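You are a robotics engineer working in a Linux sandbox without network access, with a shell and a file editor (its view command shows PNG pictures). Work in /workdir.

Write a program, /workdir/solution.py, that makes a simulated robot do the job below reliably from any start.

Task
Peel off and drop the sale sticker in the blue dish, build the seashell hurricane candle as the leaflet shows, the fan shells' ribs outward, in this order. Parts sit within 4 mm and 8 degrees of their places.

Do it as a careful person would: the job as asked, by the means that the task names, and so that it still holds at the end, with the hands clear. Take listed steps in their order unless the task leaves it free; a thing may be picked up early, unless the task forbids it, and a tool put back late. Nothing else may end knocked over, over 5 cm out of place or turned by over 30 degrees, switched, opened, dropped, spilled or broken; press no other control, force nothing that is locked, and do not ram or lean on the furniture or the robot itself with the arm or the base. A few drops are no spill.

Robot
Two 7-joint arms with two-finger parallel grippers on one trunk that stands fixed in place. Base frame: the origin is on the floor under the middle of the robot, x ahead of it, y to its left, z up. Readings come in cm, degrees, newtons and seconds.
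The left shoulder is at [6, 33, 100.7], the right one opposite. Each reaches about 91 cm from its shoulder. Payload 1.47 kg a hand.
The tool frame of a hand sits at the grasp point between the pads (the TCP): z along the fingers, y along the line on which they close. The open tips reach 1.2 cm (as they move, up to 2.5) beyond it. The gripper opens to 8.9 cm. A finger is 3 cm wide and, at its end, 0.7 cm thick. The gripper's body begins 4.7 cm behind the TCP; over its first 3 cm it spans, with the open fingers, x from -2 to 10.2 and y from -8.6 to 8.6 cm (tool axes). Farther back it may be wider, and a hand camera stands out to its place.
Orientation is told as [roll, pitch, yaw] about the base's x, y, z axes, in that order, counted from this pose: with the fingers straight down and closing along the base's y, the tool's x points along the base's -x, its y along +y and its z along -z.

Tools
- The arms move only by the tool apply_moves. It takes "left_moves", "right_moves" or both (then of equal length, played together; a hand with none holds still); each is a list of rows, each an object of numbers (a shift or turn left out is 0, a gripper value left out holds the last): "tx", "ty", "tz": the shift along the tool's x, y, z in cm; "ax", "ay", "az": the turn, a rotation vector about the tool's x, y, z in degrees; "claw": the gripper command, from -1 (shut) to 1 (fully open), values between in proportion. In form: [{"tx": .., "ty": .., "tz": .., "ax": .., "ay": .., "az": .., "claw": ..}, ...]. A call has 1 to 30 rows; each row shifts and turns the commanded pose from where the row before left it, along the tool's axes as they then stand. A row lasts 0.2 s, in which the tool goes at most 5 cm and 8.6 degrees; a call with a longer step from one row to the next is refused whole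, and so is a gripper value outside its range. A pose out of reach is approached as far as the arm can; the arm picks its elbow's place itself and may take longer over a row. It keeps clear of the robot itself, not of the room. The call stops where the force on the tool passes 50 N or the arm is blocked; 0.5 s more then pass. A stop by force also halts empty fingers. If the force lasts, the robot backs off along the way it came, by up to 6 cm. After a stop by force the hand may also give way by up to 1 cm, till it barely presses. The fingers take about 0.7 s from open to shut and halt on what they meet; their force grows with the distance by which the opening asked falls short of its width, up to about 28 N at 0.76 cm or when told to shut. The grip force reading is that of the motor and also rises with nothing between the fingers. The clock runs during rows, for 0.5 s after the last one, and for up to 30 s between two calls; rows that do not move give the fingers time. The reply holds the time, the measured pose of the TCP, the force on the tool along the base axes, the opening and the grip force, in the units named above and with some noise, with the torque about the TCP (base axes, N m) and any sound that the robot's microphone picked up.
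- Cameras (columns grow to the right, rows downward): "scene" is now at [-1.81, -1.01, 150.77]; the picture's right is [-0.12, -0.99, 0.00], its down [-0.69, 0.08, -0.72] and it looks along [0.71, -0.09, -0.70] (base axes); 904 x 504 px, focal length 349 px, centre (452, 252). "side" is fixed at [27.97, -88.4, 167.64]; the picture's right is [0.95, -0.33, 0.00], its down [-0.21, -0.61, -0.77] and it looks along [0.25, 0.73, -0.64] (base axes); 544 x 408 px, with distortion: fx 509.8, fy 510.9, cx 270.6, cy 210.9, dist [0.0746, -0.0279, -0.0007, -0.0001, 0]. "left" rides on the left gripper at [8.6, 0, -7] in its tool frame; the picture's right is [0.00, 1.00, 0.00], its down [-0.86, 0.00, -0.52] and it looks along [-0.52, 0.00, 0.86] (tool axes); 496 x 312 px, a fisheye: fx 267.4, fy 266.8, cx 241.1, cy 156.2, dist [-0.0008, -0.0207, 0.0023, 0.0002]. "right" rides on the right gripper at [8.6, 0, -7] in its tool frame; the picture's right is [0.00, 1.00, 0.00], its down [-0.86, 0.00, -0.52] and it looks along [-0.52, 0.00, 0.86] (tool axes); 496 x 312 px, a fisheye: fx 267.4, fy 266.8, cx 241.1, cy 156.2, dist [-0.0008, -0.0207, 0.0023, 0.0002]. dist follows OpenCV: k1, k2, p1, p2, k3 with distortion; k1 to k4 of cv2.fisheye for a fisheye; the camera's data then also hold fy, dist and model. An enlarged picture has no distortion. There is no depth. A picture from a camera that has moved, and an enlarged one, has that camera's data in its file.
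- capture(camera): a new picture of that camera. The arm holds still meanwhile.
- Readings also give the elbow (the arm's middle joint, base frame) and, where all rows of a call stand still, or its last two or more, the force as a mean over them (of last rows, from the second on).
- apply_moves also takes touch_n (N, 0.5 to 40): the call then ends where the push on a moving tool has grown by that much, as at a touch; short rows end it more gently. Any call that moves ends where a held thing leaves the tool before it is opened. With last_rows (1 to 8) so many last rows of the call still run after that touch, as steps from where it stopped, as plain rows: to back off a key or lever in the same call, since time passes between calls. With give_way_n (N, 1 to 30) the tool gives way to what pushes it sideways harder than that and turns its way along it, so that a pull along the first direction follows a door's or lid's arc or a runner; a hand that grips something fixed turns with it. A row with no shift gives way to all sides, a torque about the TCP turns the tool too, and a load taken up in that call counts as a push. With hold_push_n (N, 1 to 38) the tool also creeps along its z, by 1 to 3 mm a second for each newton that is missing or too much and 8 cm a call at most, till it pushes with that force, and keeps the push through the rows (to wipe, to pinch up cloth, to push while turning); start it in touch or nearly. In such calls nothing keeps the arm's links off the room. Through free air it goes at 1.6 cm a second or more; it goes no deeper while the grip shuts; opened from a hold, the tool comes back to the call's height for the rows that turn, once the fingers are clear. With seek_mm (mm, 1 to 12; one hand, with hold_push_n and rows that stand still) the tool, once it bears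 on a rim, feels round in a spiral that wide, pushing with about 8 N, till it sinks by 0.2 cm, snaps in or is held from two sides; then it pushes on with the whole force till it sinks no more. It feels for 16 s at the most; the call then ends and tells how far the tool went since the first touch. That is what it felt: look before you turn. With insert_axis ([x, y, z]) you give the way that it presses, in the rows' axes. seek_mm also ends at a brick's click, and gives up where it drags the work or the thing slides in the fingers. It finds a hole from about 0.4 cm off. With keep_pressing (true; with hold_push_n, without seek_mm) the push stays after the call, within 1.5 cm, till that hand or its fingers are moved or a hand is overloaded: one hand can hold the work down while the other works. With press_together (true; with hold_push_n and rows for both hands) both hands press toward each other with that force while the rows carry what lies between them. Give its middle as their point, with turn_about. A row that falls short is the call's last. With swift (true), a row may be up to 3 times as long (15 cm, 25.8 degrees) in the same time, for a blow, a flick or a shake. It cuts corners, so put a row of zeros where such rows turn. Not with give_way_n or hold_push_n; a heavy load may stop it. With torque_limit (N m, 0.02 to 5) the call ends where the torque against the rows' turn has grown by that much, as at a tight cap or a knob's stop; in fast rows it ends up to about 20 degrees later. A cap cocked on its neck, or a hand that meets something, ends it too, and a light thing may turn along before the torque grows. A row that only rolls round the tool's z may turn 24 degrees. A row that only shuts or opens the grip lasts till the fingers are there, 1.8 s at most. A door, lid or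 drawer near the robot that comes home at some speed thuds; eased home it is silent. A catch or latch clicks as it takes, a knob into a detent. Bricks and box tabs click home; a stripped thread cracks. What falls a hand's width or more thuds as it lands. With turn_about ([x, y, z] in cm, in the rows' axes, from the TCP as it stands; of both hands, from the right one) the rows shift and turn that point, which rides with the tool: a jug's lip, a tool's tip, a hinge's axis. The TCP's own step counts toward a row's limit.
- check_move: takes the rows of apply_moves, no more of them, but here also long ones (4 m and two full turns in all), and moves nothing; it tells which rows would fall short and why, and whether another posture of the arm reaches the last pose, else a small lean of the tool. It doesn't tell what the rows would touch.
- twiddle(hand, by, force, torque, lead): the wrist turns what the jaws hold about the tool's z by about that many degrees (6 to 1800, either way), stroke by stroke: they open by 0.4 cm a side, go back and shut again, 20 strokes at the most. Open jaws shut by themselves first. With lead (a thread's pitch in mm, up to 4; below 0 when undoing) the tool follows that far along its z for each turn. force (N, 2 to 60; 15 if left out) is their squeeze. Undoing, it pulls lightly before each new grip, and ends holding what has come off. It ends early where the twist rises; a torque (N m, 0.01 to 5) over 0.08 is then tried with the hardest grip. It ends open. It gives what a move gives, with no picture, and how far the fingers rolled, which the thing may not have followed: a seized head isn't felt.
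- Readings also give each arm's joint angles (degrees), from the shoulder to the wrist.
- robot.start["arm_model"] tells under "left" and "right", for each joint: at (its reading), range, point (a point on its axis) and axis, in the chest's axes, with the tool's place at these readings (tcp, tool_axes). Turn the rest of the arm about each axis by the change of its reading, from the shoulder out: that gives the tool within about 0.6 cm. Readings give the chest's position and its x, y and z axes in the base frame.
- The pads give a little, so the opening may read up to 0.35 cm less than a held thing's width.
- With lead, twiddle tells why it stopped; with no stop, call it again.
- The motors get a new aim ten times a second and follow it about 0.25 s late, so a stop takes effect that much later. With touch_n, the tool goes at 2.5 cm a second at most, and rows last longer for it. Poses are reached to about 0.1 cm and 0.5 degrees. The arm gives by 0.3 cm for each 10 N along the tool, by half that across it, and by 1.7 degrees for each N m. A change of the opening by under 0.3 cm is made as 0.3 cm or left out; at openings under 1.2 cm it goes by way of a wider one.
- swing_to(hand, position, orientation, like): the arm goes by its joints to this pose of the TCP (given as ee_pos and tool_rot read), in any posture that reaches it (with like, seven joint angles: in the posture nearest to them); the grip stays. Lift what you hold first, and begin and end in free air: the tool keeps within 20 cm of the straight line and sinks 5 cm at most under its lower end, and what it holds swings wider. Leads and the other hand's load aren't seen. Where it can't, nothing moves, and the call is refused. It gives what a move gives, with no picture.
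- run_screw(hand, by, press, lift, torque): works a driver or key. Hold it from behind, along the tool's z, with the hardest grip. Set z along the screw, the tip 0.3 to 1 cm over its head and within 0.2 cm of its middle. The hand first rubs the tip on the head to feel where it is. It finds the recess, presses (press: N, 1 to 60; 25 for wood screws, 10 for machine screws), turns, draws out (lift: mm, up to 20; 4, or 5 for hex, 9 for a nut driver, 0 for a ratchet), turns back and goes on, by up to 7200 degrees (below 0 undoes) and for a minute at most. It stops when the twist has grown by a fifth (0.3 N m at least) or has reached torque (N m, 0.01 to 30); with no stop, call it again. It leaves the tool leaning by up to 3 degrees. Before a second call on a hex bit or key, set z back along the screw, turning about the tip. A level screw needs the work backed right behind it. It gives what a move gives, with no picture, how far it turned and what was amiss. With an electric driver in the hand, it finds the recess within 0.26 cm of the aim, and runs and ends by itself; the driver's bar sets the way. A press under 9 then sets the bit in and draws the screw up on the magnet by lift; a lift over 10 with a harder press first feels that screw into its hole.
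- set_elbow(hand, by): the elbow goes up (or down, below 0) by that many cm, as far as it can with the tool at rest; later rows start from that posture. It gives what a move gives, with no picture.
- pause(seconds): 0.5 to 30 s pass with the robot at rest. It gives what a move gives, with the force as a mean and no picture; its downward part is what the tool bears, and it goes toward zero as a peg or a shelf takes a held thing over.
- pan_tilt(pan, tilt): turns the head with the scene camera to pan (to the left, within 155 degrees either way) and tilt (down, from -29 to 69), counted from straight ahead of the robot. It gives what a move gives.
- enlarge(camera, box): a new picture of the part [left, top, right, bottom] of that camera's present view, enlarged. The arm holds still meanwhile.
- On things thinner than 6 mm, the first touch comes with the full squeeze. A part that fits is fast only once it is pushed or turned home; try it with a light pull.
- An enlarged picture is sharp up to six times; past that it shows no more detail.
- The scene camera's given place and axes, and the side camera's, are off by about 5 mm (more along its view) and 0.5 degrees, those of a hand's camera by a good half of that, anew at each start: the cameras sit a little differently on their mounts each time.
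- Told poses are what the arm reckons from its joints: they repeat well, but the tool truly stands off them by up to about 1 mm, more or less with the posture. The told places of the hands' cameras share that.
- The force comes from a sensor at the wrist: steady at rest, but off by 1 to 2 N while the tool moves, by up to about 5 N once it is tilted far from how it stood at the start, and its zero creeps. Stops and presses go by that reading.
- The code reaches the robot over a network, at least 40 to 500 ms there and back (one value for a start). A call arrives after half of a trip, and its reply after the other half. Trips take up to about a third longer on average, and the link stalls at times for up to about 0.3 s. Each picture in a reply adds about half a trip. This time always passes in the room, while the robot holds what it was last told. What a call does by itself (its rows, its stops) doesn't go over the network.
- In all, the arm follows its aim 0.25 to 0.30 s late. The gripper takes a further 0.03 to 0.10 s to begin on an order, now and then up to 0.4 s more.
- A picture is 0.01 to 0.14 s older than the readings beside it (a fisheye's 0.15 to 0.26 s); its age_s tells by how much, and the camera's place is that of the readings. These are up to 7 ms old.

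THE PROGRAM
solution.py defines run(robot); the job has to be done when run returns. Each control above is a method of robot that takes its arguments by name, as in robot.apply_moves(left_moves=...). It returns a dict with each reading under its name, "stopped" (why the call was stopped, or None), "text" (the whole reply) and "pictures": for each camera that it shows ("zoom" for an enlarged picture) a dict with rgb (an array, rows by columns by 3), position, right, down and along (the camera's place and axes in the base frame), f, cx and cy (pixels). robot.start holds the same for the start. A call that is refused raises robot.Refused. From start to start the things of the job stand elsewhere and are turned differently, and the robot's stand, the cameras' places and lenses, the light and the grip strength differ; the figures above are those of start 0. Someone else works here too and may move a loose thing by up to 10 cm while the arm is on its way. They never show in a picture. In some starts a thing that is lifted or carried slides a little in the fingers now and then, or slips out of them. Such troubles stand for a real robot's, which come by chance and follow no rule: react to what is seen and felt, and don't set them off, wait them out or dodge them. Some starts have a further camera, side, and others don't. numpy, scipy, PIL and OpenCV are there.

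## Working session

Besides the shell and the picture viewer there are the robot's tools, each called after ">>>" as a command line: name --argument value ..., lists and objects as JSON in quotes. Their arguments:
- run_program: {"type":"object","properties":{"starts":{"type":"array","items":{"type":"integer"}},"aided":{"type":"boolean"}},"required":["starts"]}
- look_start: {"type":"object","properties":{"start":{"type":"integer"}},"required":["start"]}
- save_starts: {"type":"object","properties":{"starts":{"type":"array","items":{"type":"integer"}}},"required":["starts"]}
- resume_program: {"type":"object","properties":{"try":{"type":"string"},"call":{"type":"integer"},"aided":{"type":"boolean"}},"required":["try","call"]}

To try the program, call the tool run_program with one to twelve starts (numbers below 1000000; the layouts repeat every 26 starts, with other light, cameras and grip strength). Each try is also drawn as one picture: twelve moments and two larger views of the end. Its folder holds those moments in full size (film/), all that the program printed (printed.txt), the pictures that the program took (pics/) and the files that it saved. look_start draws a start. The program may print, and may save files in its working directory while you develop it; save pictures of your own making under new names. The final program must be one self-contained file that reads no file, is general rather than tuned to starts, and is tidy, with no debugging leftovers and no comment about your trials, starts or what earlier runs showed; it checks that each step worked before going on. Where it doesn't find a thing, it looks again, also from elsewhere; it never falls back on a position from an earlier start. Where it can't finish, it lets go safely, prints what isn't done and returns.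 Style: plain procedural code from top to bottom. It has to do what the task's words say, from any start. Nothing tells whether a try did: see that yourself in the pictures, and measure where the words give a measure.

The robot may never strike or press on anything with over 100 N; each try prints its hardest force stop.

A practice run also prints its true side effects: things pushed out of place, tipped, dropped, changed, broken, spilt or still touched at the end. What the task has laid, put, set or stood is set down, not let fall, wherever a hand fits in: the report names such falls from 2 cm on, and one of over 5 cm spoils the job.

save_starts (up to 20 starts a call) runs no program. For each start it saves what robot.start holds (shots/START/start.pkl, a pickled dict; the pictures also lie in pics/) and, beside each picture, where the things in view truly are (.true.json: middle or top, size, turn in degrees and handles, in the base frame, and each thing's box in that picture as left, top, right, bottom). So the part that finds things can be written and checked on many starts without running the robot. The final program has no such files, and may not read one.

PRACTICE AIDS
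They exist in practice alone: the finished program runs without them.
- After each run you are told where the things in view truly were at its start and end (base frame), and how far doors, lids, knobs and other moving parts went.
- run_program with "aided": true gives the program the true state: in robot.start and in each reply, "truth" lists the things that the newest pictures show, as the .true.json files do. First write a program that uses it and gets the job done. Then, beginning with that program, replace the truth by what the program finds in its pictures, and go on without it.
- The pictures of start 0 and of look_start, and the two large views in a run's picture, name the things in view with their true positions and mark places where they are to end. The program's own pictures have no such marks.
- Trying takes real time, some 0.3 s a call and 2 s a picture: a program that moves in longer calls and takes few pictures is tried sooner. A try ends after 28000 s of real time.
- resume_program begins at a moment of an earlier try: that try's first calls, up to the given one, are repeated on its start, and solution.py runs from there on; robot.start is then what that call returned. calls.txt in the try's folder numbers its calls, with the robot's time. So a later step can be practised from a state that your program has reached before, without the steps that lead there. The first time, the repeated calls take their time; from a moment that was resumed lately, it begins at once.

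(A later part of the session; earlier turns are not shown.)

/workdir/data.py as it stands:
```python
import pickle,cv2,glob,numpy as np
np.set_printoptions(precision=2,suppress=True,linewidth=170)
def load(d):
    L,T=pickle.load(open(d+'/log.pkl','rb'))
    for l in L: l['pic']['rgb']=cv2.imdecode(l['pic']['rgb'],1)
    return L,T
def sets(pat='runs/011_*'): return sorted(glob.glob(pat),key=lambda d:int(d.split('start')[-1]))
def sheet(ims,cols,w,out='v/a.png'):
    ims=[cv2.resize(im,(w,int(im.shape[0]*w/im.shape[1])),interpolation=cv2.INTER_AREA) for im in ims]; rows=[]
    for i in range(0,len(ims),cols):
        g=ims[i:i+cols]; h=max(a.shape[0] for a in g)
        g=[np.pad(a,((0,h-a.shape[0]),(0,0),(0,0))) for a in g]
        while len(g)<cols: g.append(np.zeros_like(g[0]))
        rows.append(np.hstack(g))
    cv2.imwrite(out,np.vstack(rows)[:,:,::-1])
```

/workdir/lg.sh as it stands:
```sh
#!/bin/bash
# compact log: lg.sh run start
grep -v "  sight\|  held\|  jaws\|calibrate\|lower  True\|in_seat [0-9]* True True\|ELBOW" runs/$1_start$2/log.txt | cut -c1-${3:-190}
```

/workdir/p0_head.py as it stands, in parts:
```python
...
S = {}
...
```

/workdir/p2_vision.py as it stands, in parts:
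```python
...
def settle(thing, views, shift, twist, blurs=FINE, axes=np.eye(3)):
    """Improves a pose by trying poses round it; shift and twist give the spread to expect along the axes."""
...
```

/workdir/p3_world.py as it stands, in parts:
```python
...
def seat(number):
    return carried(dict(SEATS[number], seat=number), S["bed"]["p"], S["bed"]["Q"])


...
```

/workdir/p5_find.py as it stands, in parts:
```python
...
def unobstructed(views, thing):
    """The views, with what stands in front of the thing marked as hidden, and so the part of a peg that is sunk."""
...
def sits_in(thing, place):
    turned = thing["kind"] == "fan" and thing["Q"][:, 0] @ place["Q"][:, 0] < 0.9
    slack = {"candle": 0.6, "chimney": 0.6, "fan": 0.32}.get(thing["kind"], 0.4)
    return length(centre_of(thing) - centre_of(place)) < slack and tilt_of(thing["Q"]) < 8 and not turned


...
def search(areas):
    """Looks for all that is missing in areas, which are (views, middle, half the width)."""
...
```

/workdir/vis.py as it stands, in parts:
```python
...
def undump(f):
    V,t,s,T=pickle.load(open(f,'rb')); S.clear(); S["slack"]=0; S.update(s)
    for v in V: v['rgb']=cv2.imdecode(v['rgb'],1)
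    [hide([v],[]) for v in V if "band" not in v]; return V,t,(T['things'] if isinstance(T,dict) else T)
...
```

>>> run_program --starts '[53,54,56,58,59,66,72,73]' --aided true

```text
start 53: the program ran to its end; ended at 1742 s after 1214 calls; force stops 0; side effects: none; picture: runs/024_start53/film.png
truly, at the start (base frame, cm): sale sticker middle [38.8, -25.7, 97.9], turned -36.0 degrees; blue dish middle [42.4, 27.0, 93.2], turned -89.0 degrees; wax bed middle [49.3, 0.9, 93.4], turned -89.0 degrees; pink fan shell middle [56.4, 30.4, 94.4], turned -89.0 degrees; brown spiral shell middle [59.8, 29.0, 95.0], turned 175.0 degrees; pink fan shell middle [56.4, 24.8, 94.4], turned -89.0 degrees; brown spiral shell middle [61.6, 21.9, 93.8], turned -68.0 degrees; pink fan shell middle [56.5, 19.2, 94.4], turned -89.0 degrees; brown spiral shell middle [50.6, 19.2, 95.0], turned -89.0 degrees; pink fan shell middle [56.5, 13.6, 94.4], turned -89.0 degrees; brown spiral shell middle [50.7, 13.6, 95.0], turned -89.0 degrees; small glass middle [40.6, -23.2, 95.3], turned -36.0 degrees; tall orange candle middle [43.8, 15.9, 95.9], turned 164.0 degrees; glass chimney middle [53.1, -24.6, 98.2], turned -89.0 degrees; project board middle [49.3, 0.9, 92.1], turned -89.0 degrees; wax pouring pitcher middle [49.0, 47.0, 99.1], turned -130.0 degrees
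truly, at the end (base frame, cm): sale sticker middle [42.6, 26.5, 92.9], turned 178.0 degrees; blue dish middle [42.3, 27.0, 93.2], turned -89.0 degrees; wax bed middle [49.4, 0.7, 93.4], turned -89.0 degrees; pink fan shell middle [49.4, 5.5, 95.6], turned -178.0 degrees; brown spiral shell middle [50.7, 1.0, 94.4], turned -29.0 degrees; pink fan shell middle [49.4, -4.0, 95.6], turned 1.0 degrees; brown spiral shell middle [46.2, 3.9, 96.2], turned 156.0 degrees; pink fan shell middle [44.5, 0.6, 95.6], turned -89.0 degrees; brown spiral shell middle [52.7, 3.9, 96.2], turned -134.0 degrees; pink fan shell middle [54.2, 0.7, 95.6], turned 90.0 degrees; brown spiral shell middle [52.7, -2.5, 96.2], turned -165.0 degrees; small glass middle [41.9, -12.7, 95.3], turned 6.0 degrees; tall orange candle middle [43.8, 15.9, 95.9], turned 164.0 degrees; glass chimney middle [53.1, -24.6, 98.2], turned -89.0 degrees; wax pouring pitcher middle [49.0, 47.0, 99.1], turned -130.0 degrees; trivet middle [49.0, 47.0, 91.9], turned -90.0 degrees
truly, parts that move: kitchen scale tare button slides from 0 (shut) to 2 (open) mm: -0 at the start, -0 to -0 on the way, -0 at the end
Trouble: the left hand stopped on its way: forced drop
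Trouble: the right hand stopped on its way: stopped in row 2 (right hand): the force on the tool changed by as much as was asked; the commanded pose now lies on the row's line, as far along as the tool got
Trouble: the left hand stopped on its way: stopped in row 1 (left hand): the force on the tool changed by as much as was asked; the commanded pose now lies on the row's line, as far along as the tool got
Trouble: the left hand stopped on its way: stopped in row 1 (left hand): the force on the tool changed by as much as was asked; the commanded pose now lies on the row's line, as far along as the tool got
Trouble: the left hand stopped on its way: stopped in row 2 (left hand): the force on the tool changed by as much as was asked; the commanded pose now lies on the row's line, as far along as the tool got
Trouble: the left hand stopped on its way: stopped in row 1 (left hand): the force on the tool changed by as much as was asked; the commanded pose now lies on the row's line, as far along as the tool got
Trouble: the left hand stopped on its way: stopped in row 1 (left hand): the force on the tool changed by as much as was asked; the commanded pose now lies on the row's line, as far along as the tool got
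Trouble: the left hand stopped on its way: stopped in row 2 (left hand): the force on the tool changed by as much as was asked; the commanded pose now lies on the row's line, as far along as the tool got
Trouble: the left hand stopped on its way: stopped in row 1 (left hand): the force on the tool changed by as much as was asked; the commanded pose now lies on the row's line, as far along as the tool got
Trouble: the left hand stopped on its way: stopped in row 1 (left hand): the force on the tool changed by as much as was asked; the commanded pose now lies on the row's line, as far along as the tool got
Not done: glass, candle, chimney

start 54: the program ran to its end; ended at 1202 s after 692 calls; force stops 0; side effects: none; picture: runs/024_start54/film.png
truly, at the start (base frame, cm): sale sticker middle [45.3, -24.8, 97.9], turned -90.0 degrees; blue dish middle [47.2, 19.9, 93.2], turned -13.0 degrees; wax bed middle [53.8, -11.0, 93.4], turned -90.0 degrees; pink fan shell middle [61.2, 18.5, 94.4], turned -90.0 degrees; brown spiral shell middle [57.9, 23.5, 93.8], turned 39.0 degrees; pink fan shell middle [61.2, 12.9, 94.4], turned -90.0 degrees; brown spiral shell middle [55.3, 12.9, 95.0], turned -90.0 degrees; pink fan shell middle [61.2, 7.3, 94.4], turned -90.0 degrees; brown spiral shell middle [48.2, 10.0, 95.0], turned 109.0 degrees; pink fan shell middle [61.2, 1.7, 94.4], turned -90.0 degrees; brown spiral shell middle [60.5, -24.9, 95.0], turned -5.0 degrees; small glass middle [48.3, -24.8, 95.3], turned -90.0 degrees; tall orange candle middle [44.4, 4.5, 95.9], turned 79.0 degrees; glass chimney middle [52.6, -38.1, 98.2], turned 51.0 degrees; project board middle [53.8, -11.0, 92.1], turned -90.0 degrees; wax pouring pitcher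 middle [54.0, 37.0, 99.1], turned -130.0 degrees
truly, at the end (base frame, cm): sale sticker middle [46.9, 19.3, 92.9], turned 169.0 degrees; blue dish middle [47.2, 19.9, 93.2], turned -13.0 degrees; wax bed middle [53.7, -11.0, 93.4], turned -90.0 degrees; pink fan shell middle [53.8, -6.3, 95.6], turned -180.0 degrees; brown spiral shell middle [50.4, -14.3, 96.2], turned -7.0 degrees; pink fan shell middle [53.7, -15.7, 95.6], turned 0.0 degrees; brown spiral shell middle [50.5, -7.8, 96.2], turned -149.0 degrees; pink fan shell middle [49.0, -11.1, 95.6], turned -90.0 degrees; brown spiral shell middle [57.0, -7.7, 96.2], turned 49.0 degrees; pink fan shell middle [58.4, -11.0, 95.6], turned 90.0 degrees; brown spiral shell middle [57.0, -14.2, 96.2], turned 41.0 degrees; small glass middle [53.7, -10.9, 96.5], turned 44.0 degrees; tall orange candle middle [53.9, -11.2, 97.8], turned -130.0 degrees; glass chimney middle [53.8, -11.0, 99.4], turned 22.0 degrees; kettle switch middle [45.4, 59.2, 94.8], turned to 0.0 degrees (shut 0.0, open 14.0); kettle lid middle [55.1, 64.4, 112.5], turned to -0.0 degrees (shut 0.0, open 82.0)
truly, parts that move: kettle switch turns from 0 (shut) to 14 (open) degrees: 0 at the start, 0 to 0 on the way, 0 at the end; kitchen scale tare button slides from 0 (shut) to 2 (open) mm: -0 at the start, -0 to -0 on the way, -0 at the end; kettle lid turns from 0 (shut) to 82 (open) degrees: -0 at the start, -0 to -0 on the way, -0 at the end
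Trouble: the right hand stopped on its way: forced drop
Trouble: the right hand stopped on its way: forced drop
Trouble: the right hand stopped on its way: forced drop
The sticker is in the dish and the hurricane candle is built.

start 56: the program ran to its end; ended at 1246 s after 696 calls; force stops 0; side effects: none; picture: runs/024_start56/film.png
truly, at the start (base frame, cm): sale sticker middle [53.5, -24.6, 97.9], turned 102.0 degrees; blue dish middle [52.1, 23.3, 93.2], turned 18.0 degrees; wax bed middle [58.5, -10.5, 93.4], turned 15.0 degrees; pink fan shell middle [66.2, 23.5, 94.4], turned -90.0 degrees; brown spiral shell middle [60.1, 28.0, 93.8], turned 73.0 degrees; pink fan shell middle [66.2, 17.9, 94.4], turned -90.0 degrees; brown spiral shell middle [74.8, 15.3, 93.8], turned -91.0 degrees; pink fan shell middle [66.2, 12.3, 94.4], turned -90.0 degrees; brown spiral shell middle [55.8, 13.7, 95.0], turned 116.0 degrees; pink fan shell middle [66.2, 6.7, 94.4], turned -90.0 degrees; brown spiral shell middle [72.2, 11.0, 93.8], turned -81.0 degrees; small glass middle [50.5, -25.2, 95.3], turned 102.0 degrees; tall orange candle middle [51.8, 8.0, 95.9], turned -90.0 degrees; glass chimney middle [65.2, -33.9, 98.2], turned 173.0 degrees; project board middle [58.8, -6.0, 92.1], turned -90.0 degrees
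truly, at the end (base frame, cm): sale sticker middle [52.1, 22.7, 92.9], turned -154.0 degrees; blue dish middle [52.1, 23.3, 93.2], turned 18.0 degrees; wax bed middle [58.2, -10.5, 93.4], turned 14.0 degrees; pink fan shell middle [57.1, -5.9, 95.6], turned -166.0 degrees; brown spiral shell middle [54.2, -8.1, 96.2], turned -116.0 degrees; pink fan shell middle [62.8, -9.3, 95.6], turned 104.0 degrees; brown spiral shell middle [55.9, -14.4, 96.2], turned -122.0 degrees; pink fan shell middle [59.4, -15.1, 95.6], turned 16.0 degrees; brown spiral shell middle [62.2, -12.8, 96.2], turned 145.0 degrees; pink fan shell middle [53.7, -11.7, 95.6], turned -75.0 degrees; brown spiral shell middle [60.6, -6.5, 96.2], turned -139.0 degrees; small glass middle [58.3, -10.5, 96.5], turned 125.0 degrees; tall orange candle middle [58.1, -10.7, 97.8], turned 114.0 degrees; glass chimney middle [58.3, -10.5, 99.4], turned 171.0 degrees; kettle switch middle [50.3, 64.3, 94.8], turned to 0.0 degrees (shut 0.0, open 14.0); wax pouring pitcher middle [59.0, 42.0, 99.1], turned -130.0 degrees
truly, parts that move: kettle switch turns from 0 (shut) to 14 (open) degrees: 0 at the start, 0 to 0 on the way, 0 at the end; kitchen scale tare button slides from 0 (shut) to 2 (open) mm: -0 at the start, -0 to -0 on the way, -0 at the end
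Trouble: the right hand stopped on its way: forced drop
Trouble: the right hand stopped on its way: forced drop
Trouble: the left hand stopped on its way: forced drop
The sticker is in the dish and the hurricane candle is built.

start 58: the program ran to its end; ended at 1001 s after 698 calls; force stops 0; side effects: none; picture: runs/024_start58/film.png
truly, at the start (base frame, cm): sale sticker middle [50.3, -14.8, 97.9], turned -102.0 degrees; blue dish middle [45.9, 28.7, 93.2], turned 31.0 degrees; wax bed middle [53.8, -1.0, 93.4], turned -90.0 degrees; pink fan shell middle [61.2, 28.5, 94.4], turned -90.0 degrees; brown spiral shell middle [55.3, 28.5, 95.0], turned -90.0 degrees; pink fan shell middle [61.2, 22.9, 94.4], turned -90.0 degrees; brown spiral shell middle [69.1, 21.5, 93.8], turned 52.0 degrees; pink fan shell middle [61.2, 17.3, 94.4], turned -90.0 degrees; brown spiral shell middle [70.2, 16.3, 93.8], turned 21.0 degrees; pink fan shell middle [61.2, 11.7, 94.4], turned -90.0 degrees; brown spiral shell middle [45.0, 19.2, 95.0], turned 85.0 degrees; small glass middle [53.3, -15.4, 95.3], turned -102.0 degrees; tall orange candle middle [46.8, 13.0, 95.9], turned -90.0 degrees; glass chimney middle [61.1, -34.6, 97.8], turned 174.0 degrees; project board middle [53.8, -1.0, 92.1], turned -90.0 degrees; wax pouring pitcher middle [54.0, 47.0, 99.1], turned -130.0 degrees
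truly, at the end (base frame, cm): sale sticker middle [46.3, 28.2, 92.9], turned -180.0 degrees; blue dish middle [45.8, 28.7, 93.2], turned 31.0 degrees; wax bed middle [53.7, -1.0, 93.4], turned -90.0 degrees; pink fan shell middle [49.0, -1.1, 95.6], turned -90.0 degrees; brown spiral shell middle [57.0, -4.3, 96.2], turned -148.0 degrees; pink fan shell middle [53.8, -5.8, 95.6], turned 0.0 degrees; brown spiral shell middle [50.6, -4.3, 96.2], turned -53.0 degrees; pink fan shell middle [53.8, 3.7, 95.6], turned -180.0 degrees; brown spiral shell middle [50.5, 2.1, 96.2], turned -113.0 degrees; pink fan shell middle [58.5, -1.1, 95.6], turned 91.0 degrees; brown spiral shell middle [57.0, 2.2, 96.2], turned -36.0 degrees; small glass middle [53.6, -1.1, 96.5], turned -133.0 degrees; tall orange candle middle [53.4, -1.2, 97.8], turned -176.0 degrees; glass chimney middle [53.7, -0.9, 99.4], turned -126.0 degrees; wax pouring pitcher middle [54.0, 47.0, 99.1], turned -130.0 degrees; trivet middle [54.0, 47.0, 91.9], turned -90.0 degrees
truly, parts that move: kitchen scale tare button slides from 0 (shut) to 2 (open) mm: -0 at the start, -0 to -0 on the way, -0 at the end
Trouble: the right hand stopped on its way: forced drop
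Trouble: the right hand stopped on its way: forced drop
Trouble: the left hand stopped on its way: forced drop
The sticker is in the dish and the hurricane candle is built.

start 59: the program ran to its end; ended at 1536 s after 922 calls; force stops 0; side effects: none; picture: runs/024_start59/film.png
truly, at the start (base frame, cm): sale sticker middle [54.0, -29.6, 97.9], turned 92.0 degrees; blue dish middle [52.8, 19.9, 93.2], turned 176.0 degrees; wax bed middle [53.9, -13.7, 93.4], turned 28.0 degrees; pink fan shell middle [66.2, 18.5, 94.4], turned -90.0 degrees; brown spiral shell middle [60.3, 18.5, 95.0], turned -90.0 degrees; pink fan shell middle [66.2, 12.9, 94.4], turned -90.0 degrees; brown spiral shell middle [55.7, 10.1, 95.0], turned 115.0 degrees; pink fan shell middle [66.2, 7.3, 94.4], turned -90.0 degrees; brown spiral shell middle [69.7, 11.3, 95.0], turned -122.0 degrees; pink fan shell middle [66.2, 1.7, 94.4], turned -90.0 degrees; brown spiral shell middle [69.5, 6.3, 95.0], turned 86.0 degrees; small glass middle [51.0, -29.7, 95.3], turned 92.0 degrees; tall orange candle middle [49.4, 8.7, 95.9], turned -111.0 degrees; glass chimney middle [58.7, -43.2, 98.2], turned 94.0 degrees; kettle lid middle [60.1, 64.4, 112.5], turned to -0.0 degrees (shut 0.0, open 82.0); kettle middle [60.0, 61.6, 102.4], turned -90.0 degrees
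truly, at the end (base frame, cm): sale sticker middle [52.8, 19.2, 92.9], turned 178.0 degrees; blue dish middle [52.8, 19.9, 93.2], turned 176.0 degrees; wax bed middle [53.3, -13.8, 93.4], turned 27.0 degrees; pink fan shell middle [57.5, -11.7, 95.6], turned 115.0 degrees; brown spiral shell middle [49.0, -12.3, 96.2], turned 161.0 degrees; pink fan shell middle [49.0, -15.9, 95.6], turned -63.0 degrees; brown spiral shell middle [57.7, -15.2, 96.2], turned 171.0 degrees; pink fan shell middle [51.2, -9.5, 95.6], turned -154.0 degrees; brown spiral shell middle [54.8, -9.4, 96.2], turned -81.0 degrees; pink fan shell middle [55.4, -18.0, 95.6], turned 23.0 degrees; brown spiral shell middle [51.9, -18.1, 96.2], turned 67.0 degrees; small glass middle [53.2, -13.8, 96.5], turned -178.0 degrees; tall orange candle middle [53.3, -13.9, 97.8], turned 8.0 degrees; glass chimney middle [53.3, -13.9, 99.4], turned 2.0 degrees; kettle switch middle [50.4, 59.2, 94.8], turned to 0.0 degrees (shut 0.0, open 14.0); wax pouring pitcher middle [59.0, 37.0, 99.1], turned -130.0 degrees
truly, parts that move: kettle lid turns from 0 (shut) to 82 (open) degrees: -0 at the start, -0 to -0 on the way, -0 at the end; kettle switch turns from 0 (shut) to 14 (open) degrees: 0 at the start, 0 to 0 on the way, 0 at the end; kitchen scale tare button slides from 0 (shut) to 2 (open) mm: -0 at the start, -0 to -0 on the way, -0 at the end
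Trouble: the right hand stopped on its way: forced drop
Trouble: the fingers didn't get round the glass
Trouble: the glass isn't where it was set
Trouble: the right hand stopped on its way: forced drop
Trouble: the right hand stopped on its way: forced drop
The sticker is in the dish and the hurricane candle is built.

start 66: the program ran to its end; ended at 2362 s after 1329 calls; force stops 0; side effects: inner candle on the floor; picture: runs/024_start66/film.png
truly, at the start (base frame, cm): sale sticker middle [49.3, -13.2, 97.9], turned 173.0 degrees; blue dish middle [50.7, 25.5, 93.2], turned 164.0 degrees; wax bed middle [58.8, -1.0, 93.4], turned -90.0 degrees; pink fan shell middle [66.2, 28.5, 94.4], turned -90.0 degrees; brown spiral shell middle [60.2, 33.3, 93.8], turned 149.0 degrees; pink fan shell middle [66.2, 22.9, 94.4], turned -90.0 degrees; brown spiral shell middle [48.5, 34.3, 93.8], turned -43.0 degrees; pink fan shell middle [66.2, 17.3, 94.4], turned -90.0 degrees; brown spiral shell middle [75.2, 16.3, 93.8], turned -144.0 degrees; pink fan shell middle [66.2, 11.7, 94.4], turned -90.0 degrees; brown spiral shell middle [72.6, 20.7, 93.8], turned -79.0 degrees; small glass middle [48.9, -16.2, 95.3], turned 173.0 degrees; tall orange candle middle [51.8, 13.0, 95.9], turned -90.0 degrees; glass chimney middle [58.6, -35.6, 98.0], turned -48.0 degrees
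truly, at the end (base frame, cm): sale sticker middle [50.7, 24.7, 92.9], turned 179.0 degrees; blue dish middle [50.7, 25.5, 93.2], turned 164.0 degrees; wax bed middle [58.8, -1.2, 93.4], turned -92.0 degrees; pink fan shell middle [58.7, -5.9, 95.6], turned -2.0 degrees; brown spiral shell middle [55.4, -4.3, 96.2], turned 101.0 degrees; pink fan shell middle [63.6, -1.4, 95.6], turned 88.0 degrees; brown spiral shell middle [55.6, 2.2, 96.2], turned 2.0 degrees; pink fan shell middle [54.1, -1.1, 95.6], turned -92.0 degrees; brown spiral shell middle [61.9, -4.5, 96.2], turned -25.0 degrees; pink fan shell middle [59.0, 3.6, 95.6], turned 178.0 degrees; brown spiral shell middle [62.2, 2.0, 96.2], turned 144.0 degrees; small glass middle [58.8, -1.1, 96.5], turned 130.0 degrees; tall orange candle middle [35.3, 20.3, 2.1], turned 104.0 degrees; glass chimney middle [58.6, -35.6, 98.0], turned -48.0 degrees; wax pouring pitcher middle [59.0, 47.0, 99.1], turned -130.0 degrees; kettle switch middle [50.4, 69.2, 94.8], turned to 0.0 degrees (shut 0.0, open 14.0)
truly, parts that move: kettle switch turns from 0 (shut) to 14 (open) degrees: 0 at the start, 0 to 0 on the way, 0 at the end; kitchen scale tare button slides from 0 (shut) to 2 (open) mm: -0 at the start, -0 to -0 on the way, -0 at the end
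Trouble: the right hand stopped on its way: forced drop
Trouble: the right hand stopped on its way: forced drop
Trouble: the left hand stopped on its way: forced drop
Trouble: the left hand stopped on its way: stopped in row 4 (left hand): the held thing left the tool; the commanded pose is now the measured one
Trouble: a candle wasn't found
Trouble: a candle wasn't found
Trouble: a candle wasn't found
Trouble: a candle wasn't found
Trouble: a candle wasn't found
Trouble: a candle wasn't found
Not done: candle, chimney

start 72: the program ran to its end; ended at 1034 s after 716 calls; force stops 0; side effects: none; picture: runs/024_start72/film.png
truly, at the start (base frame, cm): sale sticker middle [49.4, -16.4, 97.9], turned -123.0 degrees; blue dish middle [52.9, 29.9, 93.2], turned -178.0 degrees; wax bed middle [58.8, -1.0, 93.4], turned -90.0 degrees; pink fan shell middle [66.2, 28.5, 94.4], turned -90.0 degrees; brown spiral shell middle [65.3, 35.2, 93.8], turned -116.0 degrees; pink fan shell middle [66.2, 22.9, 94.4], turned -90.0 degrees; brown spiral shell middle [60.3, 22.9, 95.0], turned -90.0 degrees; pink fan shell middle [66.2, 17.3, 94.4], turned -90.0 degrees; brown spiral shell middle [60.3, 17.3, 95.0], turned -90.0 degrees; pink fan shell middle [66.2, 11.7, 94.4], turned -90.0 degrees; brown spiral shell middle [60.3, 11.7, 95.0], turned -90.0 degrees; small glass middle [51.9, -18.1, 95.3], turned -123.0 degrees; tall orange candle middle [67.9, -17.3, 95.9], turned -152.0 degrees; glass chimney middle [63.9, -36.4, 97.9], turned -165.0 degrees; project board middle [58.8, -1.0, 92.1], turned -90.0 degrees
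truly, at the end (base frame, cm): sale sticker middle [53.1, 29.2, 92.9], turned -180.0 degrees; blue dish middle [52.9, 29.9, 93.2], turned -178.0 degrees; wax bed middle [58.9, -1.1, 93.4], turned -91.0 degrees; pink fan shell middle [58.9, -5.8, 95.6], turned -1.0 degrees; brown spiral shell middle [62.1, -4.4, 96.2], turned -176.0 degrees; pink fan shell middle [63.7, -1.2, 95.6], turned 89.0 degrees; brown spiral shell middle [55.7, -4.3, 96.2], turned -136.0 degrees; pink fan shell middle [54.1, -1.1, 95.6], turned -91.0 degrees; brown spiral shell middle [55.7, 2.2, 96.2], turned 89.0 degrees; pink fan shell middle [59.0, 3.7, 95.6], turned 180.0 degrees; brown spiral shell middle [62.3, 2.1, 96.2], turned -136.0 degrees; small glass middle [59.0, -1.1, 96.5], turned -35.0 degrees; tall orange candle middle [59.0, -1.4, 97.8], turned -13.0 degrees; glass chimney middle [58.9, -1.2, 99.4], turned 163.0 degrees; wax pouring pitcher middle [59.0, 47.0, 99.1], turned -130.0 degrees; kettle switch middle [50.4, 69.2, 94.8], turned to 0.0 degrees (shut 0.0, open 14.0)
truly, parts that move: kettle switch turns from 0 (shut) to 14 (open) degrees: 0 at the start, 0 to 0 on the way, 0 at the end; kitchen scale tare button slides from 0 (shut) to 2 (open) mm: -0 at the start, -0 to -0 on the way, -0 at the end; top linen drawer unit drawer slides from 0 (shut) to 475 (open) mm: -0 at the start, -0 to -0 on the way, -0 at the end
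Trouble: the left hand stopped on its way: forced drop
Trouble: the right hand stopped on its way: forced drop
Trouble: the right hand stopped on its way: forced drop
The sticker is in the dish and the hurricane candle is built.

start 73: the program ran to its end; ended at 1214 s after 738 calls; force stops 0; side effects: none; picture: runs/024_start73/film.png
truly, at the start (base frame, cm): sale sticker middle [53.5, -33.6, 97.9], turned 46.0 degrees; blue dish middle [51.1, 19.0, 93.2], turned -103.0 degrees; wax bed middle [55.8, -14.0, 93.4], turned 176.0 degrees; pink fan shell middle [66.3, 20.6, 94.4], turned -89.0 degrees; brown spiral shell middle [69.8, 20.7, 95.0], turned -38.0 degrees; pink fan shell middle [66.4, 15.0, 94.4], turned -89.0 degrees; brown spiral shell middle [74.4, 8.8, 93.8], turned -81.0 degrees; pink fan shell middle [66.5, 9.4, 94.4], turned -89.0 degrees; brown spiral shell middle [55.5, 9.8, 95.0], turned 105.0 degrees; pink fan shell middle [66.5, 3.8, 94.4], turned -89.0 degrees; brown spiral shell middle [70.0, 6.8, 95.0], turned -123.0 degrees; small glass middle [51.3, -31.5, 95.3], turned 46.0 degrees; tall orange candle middle [52.1, 4.9, 95.9], turned -89.0 degrees; glass chimney middle [64.3, -37.7, 98.2], turned -98.0 degrees; kettle switch middle [50.4, 59.2, 94.8], turned to 0.0 degrees (shut 0.0, open 14.0); kettle lid middle [60.1, 64.4, 112.5], turned to -0.0 degrees (shut 0.0, open 82.0)
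truly, at the end (base frame, cm): sale sticker middle [50.4, 18.6, 92.9], turned 166.0 degrees; blue dish middle [51.0, 19.0, 93.2], turned -103.0 degrees; wax bed middle [55.7, -14.0, 93.4], turned 175.0 degrees; pink fan shell middle [55.3, -18.7, 95.6], turned -3.0 degrees; brown spiral shell middle [52.7, -10.5, 96.2], turned -177.0 degrees; pink fan shell middle [56.1, -9.3, 95.6], turned 175.0 degrees; brown spiral shell middle [52.2, -17.0, 96.2], turned -116.0 degrees; pink fan shell middle [50.9, -13.7, 95.6], turned -95.0 degrees; brown spiral shell middle [58.7, -17.5, 96.2], turned 85.0 degrees; pink fan shell middle [60.4, -14.4, 95.6], turned 83.0 degrees; brown spiral shell middle [59.2, -11.1, 96.2], turned -171.0 degrees; small glass middle [55.7, -14.0, 96.5], turned -172.0 degrees; tall orange candle middle [55.6, -14.0, 97.8], turned 20.0 degrees; glass chimney middle [55.6, -13.9, 99.4], turned -130.0 degrees; kettle switch middle [50.4, 59.2, 94.8], turned to 0.0 degrees (shut 0.0, open 14.0); wax pouring pitcher middle [59.0, 37.0, 99.1], turned -130.0 degrees
truly, parts that move: kettle switch turns from 0 (shut) to 14 (open) degrees: 0 at the start, 0 to 0 on the way, 0 at the end; kettle lid turns from 0 (shut) to 82 (open) degrees: -0 at the start, -0 to -0 on the way, -0 at the end; kitchen scale tare button slides from 0 (shut) to 2 (open) mm: -0 at the start, -0 to -0 on the way, -0 at the end
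Trouble: the right hand stopped on its way: forced drop
Trouble: the right hand stopped on its way: forced drop
Trouble: the right hand stopped on its way: forced drop
The sticker is in the dish and the hurricane candle is built.
```

```bash
cd /workdir; ./lg.sh 024 66 180 | grep -v "inspect.*None" | grep -v "^ *[0-9]*  search \[" | grep -A32 "DROPPED glass" | cut -c1-175; echo;  ./lg.sh 024 59 180 | grep -v "inspect.*None" | grep -v "^ *[0-9]*  search \[" | grep -A26 "DROPPED glass"| cut -c1-175
```

```text
 500 DROPPED glass row 3 [ 58.88  -1.18 107.46]
 500 TROUBLE RuntimeError: the right hand stopped on its way: forced drop ['step', 'step', 'transfer', 'place', 'insert', 'aim_at', 'travel', 'go', 'check']
 523   bed True 0.61 moved [-0.03 -0.15] err[ 0.07 -0.04  0.  ] t0/0 yaw0 #57
 535   in_seat 8 False None 0.19 off [-0.19  0.16  0.07] tilt 4 seat err[-4.83  9.46  1.2 ] t0/0 #58
 575  search di 0.74 [51 26 93] ca 0.83 [52 13 96] ch 0.67 [ 59 -36 100] gl 0.63 [ 64 -11  96] [1, 2, 3, 0, 5, 6, 4, 7]
 575 PICK call 455 right glass  [ 63.8 -10.9  96.2] tilt 0 -> 8 side 60 (0, 5.4, 0, 0.7, 0) cost 3.9
 630 PICK call 491 right candle  [51.7 12.9 96. ] tilt 0 -> 9 side 15 (0, 5.6, 0, 0.9, 0) cost 3.1
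 642    HEARD ['heard: thud']
 645 DROPPED candle row 3 [ 53.3   10.14 109.58]
 645 TROUBLE RuntimeError: the right hand stopped on its way: forced drop ['step', 'step', 'transfer', 'place', 'insert', 'aim_at', 'travel', 'go', 'check']
 681   in_seat 9 False None 0.51 off [-0.16  0.09 -0.3 ] tilt 3 seat err[  5.22 -18.58   3.35] t0/88 #70
 745   inspect 0.69 [53.57 16.57 94.33] -> 0.57 0.76 err[-0.06 -0.03 -0.09] t87/88 az -94 #73
 745  search di 0.73 [51 26 93] ch 0.68 [ 59 -36 100] ca 0.57 [54 17 94] [1, 2, 3, 0, 5, 6, 4, 7, 8]
 745 PICK call 557 left candle  [53.5 17.3 94.3] tilt 87 -> [61.68 13.96 93.2 ] side 180 (0, 3.4, 0, 1, 45) cost 10.4
 763    HEARD ['heard: thud']
 767 DROPPED candle row 8 [ 57.28  16.51 104.5 ]
 767 TROUBLE RuntimeError: the left hand stopped on its way: forced drop ['step', 'step', 'transfer', 'place', 'insert', 'aim_at', 'travel', 'go', 'check']
 850   inspect 0.77 [48.12 12.03 94.51] -> 0.69 0.86 err[-0.1   0.01 -0.06] t88/89 az 129 #80
 850  search di 0.74 [51 26 93] ch 0.69 [ 59 -36 100] ca 0.69 [48 12 94] [1, 2, 3, 0, 5, 6, 4, 7, 8]
 850 PICK call 613 left candle  [48.1 12.1 94.3] tilt 88 -> 9 side 180 (0, 5.6, 0, 0.5, 24) cost 11.7
 865    STOP row 4 (left hand): the held thing left the tool; the comman [([46.26, 14.44, 109.86], [0.0, -0.2, 0.2])]
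 865    HEARD ['heard: thud']
 866 TROUBLE RuntimeError: the left hand stopped on its way: stopped in row 4 (left hand): the held thing left the tool; the commanded pose is now the measured one ['step', 's
 903   in_seat 9 False None 0.51 off [-0.17  0.07 -0.28] tilt 4 seat err[ 23.55 -21.55  95.65] t0/90 #85
 944  search di 0.72 [51 26 93] ch 0.68 [ 59 -36 100] [1, 2, 3, 0, 5, 6, 4, 7, 8]
1132 TROUBLE RuntimeError: a candle wasn't found ['step', 'step', 'next_move', 'check']
1186  search di 0.73 [51 26 93] ch 0.68 [ 59 -36 100] [1, 2, 3, 0, 5, 6, 4, 7, 8]
1376 TROUBLE RuntimeError: a candle wasn't found ['step', 'step', 'next_move', 'check']
1432  search di 0.72 [51 26 93] ch 0.69 [ 59 -36 100] [1, 2, 3, 0, 5, 6, 4, 7, 8]
1621 TROUBLE RuntimeError: a candle wasn't found ['step', 'step', 'next_move', 'check']
1676  search di 0.72 [51 26 93] ch 0.68 [ 59 -36 100] [1, 2, 3, 0, 5, 6, 4, 7, 8]
1867 TROUBLE RuntimeError: a candle wasn't found ['step', 'step', 'next_move', 'check']
1922  search di 0.73 [51 26 93] ch 0.68 [ 59 -36 100] [1, 2, 3, 0, 5, 6, 4, 7, 8]

 646 DROPPED glass row 3 [ 53.36 -13.77 107.38]
 646 TROUBLE RuntimeError: the right hand stopped on its way: forced drop ['step', 'step', 'transfer', 'place', 'insert', 'aim_at', 'travel', 'go', 'check']
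 686   in_seat 8 False None 0.20 off [ 0.05 -0.13  0.1 ] tilt 0 seat err[-13.75   3.31   1.5 ] t0/91 #60
 774   inspect 0.51 [ 66.28 -17.17  95.05] -> 0.61 0.75 err[-0.01 -0.08  0.02] t91/91 az 175 #63
 774  search di 0.76 [54 20 93] ca 0.85 [49  9 96] ch 0.67 [ 59 -43 100] gl 0.61 [ 66 -17  95] [3, 0, 1, 2, 5, 4, 7, 6]
 774 PICK call 519 right glass  [ 66.2 -17.1  95. ] tilt 91 -> [ 66.31 -23.03  92.2 ] side 165 (0, 4.4, 0, 1, 45) cost 13.0
 792    STOP row 13 (right hand): the force on the tool changed by as mu [([64.95, -17.25, 96.19], [-1.5, -0.1, 1.2])]
 811 TROUBLE RuntimeError: the fingers didn't get round the glass ['step', 'step', 'transfer', 'pick', 'check']
 926   inspect 0.49 [ 66.47 -17.    95.09] -> 0.65 0.74 err[-0.03 -0.03  0.07] t91/90 az 174 #72
 926  search di 0.75 [54 20 93] ca 0.84 [49  9 96] ch 0.67 [ 59 -43 100] gl 0.65 [ 66 -17  95] [3, 0, 1, 2, 5, 4, 7, 6]
 926 PICK call 589 right glass  [ 66.4 -16.9  95. ] tilt 91 -> [ 55.26 -28.99  95.  ] side 180 (0, 4.4, 0, 1, 90) cost 19.2
 977 TROUBLE RuntimeError: the glass isn't where it was set ['step', 'step', 'transfer', 'place', 'check']
1087   inspect 0.38 [ 53.02 -28.99  95.07] -> 0.66 0.72 err[ 0.06 -0.   -0.02] t89/90 az 0 #82
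1087  search di 0.74 [54 20 93] ca 0.85 [49  9 96] ch 0.67 [ 59 -43 100] gl 0.66 [ 53 -29  95] [3, 0, 1, 2, 5, 4, 7, 6]
1087 PICK call 665 right glass  [ 53.1 -29.   95. ] tilt 89 -> [ 66.15 -29.    92.2 ] side 345 (0, 4.4, 0, 1, -60) cost 14.2
1126 PICK call 689 right glass  [ 66.2 -29.   96.2] tilt 0 -> 8 side 30 (0, 5.4, 0, 0.7, 0) cost 2.9
1169 PICK call 723 right candle  [49.5  8.7 96. ] tilt 0 -> 9 side 15 (0, 5.6, 0, 0.5, 0) cost 2.3
1185    HEARD ['heard: thud']
1189 DROPPED candle row 5 [ 52.41  -8.14 110.05]
1189 TROUBLE RuntimeError: the right hand stopped on its way: forced drop ['step', 'step', 'transfer', 'place', 'insert', 'aim_at', 'travel', 'go', 'check']
1227   in_seat 9 False None 0.48 off [-0.16 -0.07 -0.4 ] tilt 6 seat err[  2.68 -13.98   1.85] t0/0 #96
1267  search di 0.74 [53 20 93] ca 0.85 [51  0 96] ch 0.65 [ 59 -43 100] [3, 0, 1, 2, 5, 4, 7, 6, 8]
1267 PICK call 776 right candle  [50.7  0.2 96. ] tilt 0 -> 9 side 15 (0, 5.6, 0, 0.5, 0) cost 3.3
1303 DROPPED candle row 3 [ 53.33 -13.78 110.07]
1303 TROUBLE RuntimeError: the right hand stopped on its way: forced drop ['step', 'step', 'transfer', 'place', 'insert', 'aim_at', 'travel', 'go', 'check']
1339   in_seat 9 False None 0.47 off [-0.17 -0.01 -0.41] tilt 4 seat err[  0.91 -13.66   3.35] t0/89 #103
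1417   inspect 0.72 [52.3  -0.05 94.57] -> 0.66 0.85 err[ 0.02 -0.01 -0.04] t89/89 az 88 #106
```

```bash
cd /workdir && cat > t30.py <<'E'
from vis import *
import re
for d in sorted(glob.glob('runs/02[34]_start*'))[int(__import__('sys').argv[1])::2]:
    n=0
    for l in open(d+'/log.txt'):
        m=re.search(r'in_seat (\d+) False.*#(\d+)',l)
        if m and int(m[1])>7 and n<3:
            n+=1; V,t,T=undump(d+'/d%03d_in.pkl'%int(m[2])); out=[]
            for k in sorted(S['seated']):
                pl=seat(k); s=settle(pl,unobstructed(V,pl),[.12]*3,[2.5,2.5,0]); out.append('%d:%.2f%s'%(k,s['score'],'' if sits_in(s,pl) else '!'))
            print(d[5:],m[1],len(V),*out,flush=True)
E
python t30.py 0 > o1.txt & python t30.py 1 > o2.txt; wait; cat o1.txt o2.txt
```

```text
023_start41 9 3 0:0.51 1:0.68! 2:0.67 3:0.57 4:0.42 5:0.68 6:0.57 7:0.41 8:0.73
023_start41 10 3 0:0.51 1:0.70! 2:0.67 3:0.65 4:0.53 5:0.71 6:0.64 7:0.45 8:0.62 9:0.81
023_start46 9 3 0:0.36 1:0.61 2:0.66 3:0.58 4:0.39 5:0.50 6:0.69 7:0.47 8:0.73
023_start52 9 3 0:0.44 1:0.67 2:0.67 3:0.57 4:0.46 5:0.55 6:0.66 7:0.40 8:0.73
023_start52 10 3 0:0.48 1:0.75 2:0.66 3:0.60 4:0.53 5:0.59 6:0.69 7:0.51 8:0.61 9:0.77
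023_start52 10 2 0:0.52! 1:0.56! 2:0.27! 3:0.33! 4:0.03 5:0.25 6:0.14 7:0.28 8:0.46 9:0.51 10:0.32
024_start53 8 3 0:0.54 1:0.56 2:0.61! 3:0.60 4:0.54 5:0.61 6:0.24 7:0.51
024_start56 8 3 0:0.56 1:0.58 2:0.72 3:0.56 4:0.54 5:0.62 6:0.59 7:0.59
024_start56 9 3 0:0.48 1:0.16 2:0.70 3:0.49 4:0.45 5:0.61 6:0.59 7:0.50 8:0.68
024_start56 9 3 0:0.50 1:0.57 2:0.73 3:0.51 4:0.49 5:0.62 6:0.60 7:0.51 8:0.72
024_start59 8 3 0:0.56 1:0.63 2:0.74 3:0.50 4:0.59 5:0.61 6:0.65 7:0.61
024_start59 9 3 0:0.55 1:0.58 2:0.72 3:0.42 4:0.53 5:0.63 6:0.64 7:0.48 8:0.73
024_start59 9 3 0:0.52 1:0.60 2:0.72 3:0.45 4:0.52 5:0.61 6:0.64 7:0.49 8:0.72
024_start72 8 3 0:0.61 1:0.60 2:0.69 3:0.63 4:0.58 5:0.64 6:0.67 7:0.65
024_start72 9 3 0:0.41! 1:0.58 2:0.70 3:0.63 4:0.43 5:0.54 6:0.67 7:0.50 8:0.78
023_start44 9 3 0:0.44 1:0.68 2:0.71 3:0.65 4:0.42 5:0.56 6:0.67 7:0.53 8:0.75
023_start44 10 3 0:0.47 1:0.73 2:0.75 3:0.69 4:0.44 5:0.63 6:0.71 7:0.51 8:0.54 9:0.83
023_start47 9 3 0:0.54 1:0.65 2:0.71 3:0.63 4:0.51 5:0.58 6:0.69 7:0.39 8:0.78
023_start55 9 3 0:0.47 1:0.65 2:0.66 3:0.60 4:0.44 5:0.59 6:0.69 7:0.44 8:0.78
023_start55 10 3 0:0.50 1:0.71 2:0.65 3:0.65 4:0.53 5:0.56 6:0.76 7:0.53 8:0.62 9:0.83
024_start54 8 3 0:0.55 1:0.63 2:0.65 3:0.60 4:0.57 5:0.61 6:0.67 7:0.65
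024_start54 9 3 0:0.54 1:0.64 2:0.64 3:0.61 4:0.45 5:0.53 6:0.67 7:0.41 8:0.78
024_start54 9 3 0:0.53 1:0.60 2:0.69 3:0.62 4:0.45 5:0.53 6:0.66 7:0.40 8:0.77
024_start58 8 3 0:0.54! 1:0.64 2:0.68 3:0.64 4:0.59 5:0.63 6:0.68 7:0.65
024_start58 9 3 0:0.51 1:0.70 2:0.69 3:0.64 4:0.46 5:0.54 6:0.69 7:0.53 8:0.79
024_start58 9 3 0:0.51 1:0.71 2:0.68 3:0.62 4:0.44 5:0.54 6:0.68 7:0.52 8:0.79
024_start66 8 3 0:0.54! 1:0.62 2:0.70 3:0.60 4:0.59 5:0.64 6:0.68 7:0.64
024_start66 9 3 0:0.42! 1:0.63 2:0.68 3:0.54 4:0.41 5:0.48 6:0.68 7:0.49 8:0.75
024_start66 9 3 0:0.45! 1:0.64 2:0.70 3:0.62 4:0.44 5:0.52 6:0.73 7:0.48 8:0.77
024_start73 8 3 0:0.62 1:0.59 2:0.70 3:0.59 4:0.61 5:0.65 6:0.71 7:0.65
024_start73 9 3 0:0.56 1:0.64 2:0.71 3:0.60 4:0.47 5:0.56 6:0.69 7:0.39 8:0.77
```

```bash
cd /workdir && cat > t31.py <<'E'
import glob,pickle,numpy as np,sys,re
F=[];P=[]
for d in sorted(sum([glob.glob('runs/%s_start*'%r) for r in sys.argv[1:]],[])):
    hist={}; 
    fs=sorted(glob.glob(d+'/d*_in.pkl'))
    T=pickle.load(open(fs[-1],'rb'))[3]; T=T['things'] if isinstance(T,dict) else T
    b=[t for t in T if 'wax bed' in t['name'] and 'size' in t][0]; out=[]
    for k in('fan shell','spiral','small glass','orange candle','chimney'):
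        L=[t for t in T if k in t['name'] and 'size' in t]
        out.append(k[:2]+' '+' '.join('%.0f/%.1f'%(t['tilt'],np.hypot(*(np.array(t['centre'])-b['centre'])[:2])) for t in L))
    print(d[5:],' | '.join(out))
E
python t31.py 021 022 024
```

```text
021_start12 fa 0/4.7 0/4.7 8/4.9 0/4.8 | sp 0/4.5 0/4.6 0/4.5 0/4.6 | sm 0/0.1 | or 0/0.0 | ch 0/0.1
021_start13 fa 0/4.7 0/4.7 0/4.8 0/4.7 | sp 0/4.6 0/4.6 0/4.6 0/4.6 | sm 0/0.1 | or 0/0.1 | ch 0/0.1
021_start16 fa 0/4.8 0/4.8 0/4.8 0/4.8 | sp 0/4.7 0/4.7 0/4.7 0/4.5 | sm 0/0.1 | or 0/0.3 | ch 0/0.1
021_start17 fa 0/4.7 0/4.8 0/4.7 0/4.6 | sp 0/4.6 0/4.7 0/4.6 0/4.7 | sm 0/0.1 | or 0/0.2 | ch 0/0.2
021_start22 fa 0/4.6 0/4.7 0/4.7 0/4.8 | sp 0/4.7 0/4.6 0/4.6 0/4.5 | sm 0/0.0 | or 0/0.3 | ch 0/0.1
021_start8 fa 0/4.8 0/4.7 0/4.8 0/4.7 | sp 0/4.5 0/4.6 0/4.6 0/4.6 | sm 0/0.1 | or 0/0.2 | ch 0/0.1
022_start27 fa 0/4.7 0/4.7 0/4.8 0/4.7 | sp 0/4.6 0/4.6 0/4.6 0/4.6 | sm 0/0.1 | or 0/0.4 | ch 0/0.1
022_start28 fa 0/4.7 0/4.8 0/4.7 0/4.7 | sp 0/4.7 0/4.6 0/4.6 0/4.5 | sm 0/0.1 | or 0/0.3 | ch 0/0.0
022_start30 fa 0/4.7 0/4.7 0/4.8 0/4.7 | sp 0/4.6 0/4.7 0/4.7 0/4.7 | sm 0/0.1 | or 0/0.3 | ch 0/0.1
022_start31 fa 0/4.8 0/4.7 0/4.7 0/4.6 | sp 0/4.5 0/4.5 0/4.7 0/4.6 | sm 0/0.0 | or 0/0.3 | ch 0/0.1
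022_start32 fa 0/4.8 0/4.7 0/4.7 0/4.7 | sp 0/4.6 0/4.6 0/4.7 0/4.6 | sm 0/0.0 | or 0/0.1 | ch 0/0.1
022_start33 fa 0/4.8 0/4.7 0/4.7 0/4.7 | sp 0/4.6 0/4.6 0/4.6 0/4.6 | sm 0/0.0 | or 0/0.2 | ch 0/0.1
022_start36 fa 0/4.7 0/4.7 0/4.8 0/4.7 | sp 0/4.6 0/4.5 0/4.6 0/4.6 | sm 0/0.1 | or 0/0.4 | ch 0/0.2
022_start40 fa 0/4.8 0/4.7 0/4.8 0/4.7 | sp 0/4.6 0/4.7 0/4.7 0/4.7 | sm 0/0.0 | or 0/0.3 | ch 0/0.1
022_start45 fa 0/4.7 0/4.7 0/4.8 0/4.7 | sp 0/4.6 0/4.5 0/4.6 0/4.6 | sm 0/0.1 | or 0/0.1 | ch 0/0.0
022_start49 fa 0/4.7 0/4.7 0/4.8 0/4.8 | sp 0/4.6 0/4.6 0/4.6 0/4.5 | sm 0/0.1 | or 0/0.3 | ch 0/0.1
022_start50 fa 0/4.7 0/4.7 0/4.7 0/4.6 | sp 0/4.6 0/4.6 0/4.7 0/4.6 | sm 0/0.1 | or 0/0.1 | ch 0/0.1
022_start51 fa 0/4.7 0/4.7 0/4.7 0/4.7 | sp 0/4.6 0/4.6 0/4.7 0/4.5 | sm 0/0.1 | or 0/0.2 | ch 0/0.1
024_start53 fa 0/4.7 0/4.8 10/5.0 0/4.8 | sp 79/1.4 1/4.5 0/4.5 0/4.6 | sm 90/13.5 | or 0/16.1 | ch 0/25.7
024_start54 fa 0/4.7 0/4.7 0/4.7 0/4.7 | sp 0/4.7 0/4.5 0/4.7 0/4.6 | sm 0/0.1 | or 0/0.3 | ch 0/0.1
024_start56 fa 0/4.7 0/4.8 0/4.8 0/4.7 | sp 0/4.7 0/4.5 0/4.6 0/4.7 | sm 0/0.1 | or 0/0.2 | ch 0/0.1
024_start58 fa 0/4.7 0/4.8 0/4.7 0/4.8 | sp 0/4.7 0/4.5 0/4.5 0/4.6 | sm 0/0.1 | or 0/0.4 | ch 0/0.1
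024_start59 fa 0/4.7 0/4.8 0/4.8 0/4.7 | sp 0/4.6 0/4.6 0/4.6 0/4.5 | sm 0/0.1 | or 0/0.1 | ch 0/0.1
024_start66 fa 0/4.7 0/4.8 0/4.7 0/4.8 | sp 0/4.6 0/4.7 0/4.5 0/4.7 | sm 0/0.1 | or 90/31.9 | ch 10/34.4
024_start72 fa 0/4.7 0/4.8 0/4.8 0/4.8 | sp 0/4.6 0/4.5 0/4.6 0/4.7 | sm 0/0.1 | or 0/0.3 | ch 0/0.1
024_start73 fa 0/4.7 0/4.7 0/4.8 0/4.7 | sp 0/4.6 0/4.6 0/4.6 0/4.5 | sm 0/0.0 | or 0/0.1 | ch 0/0.1
```

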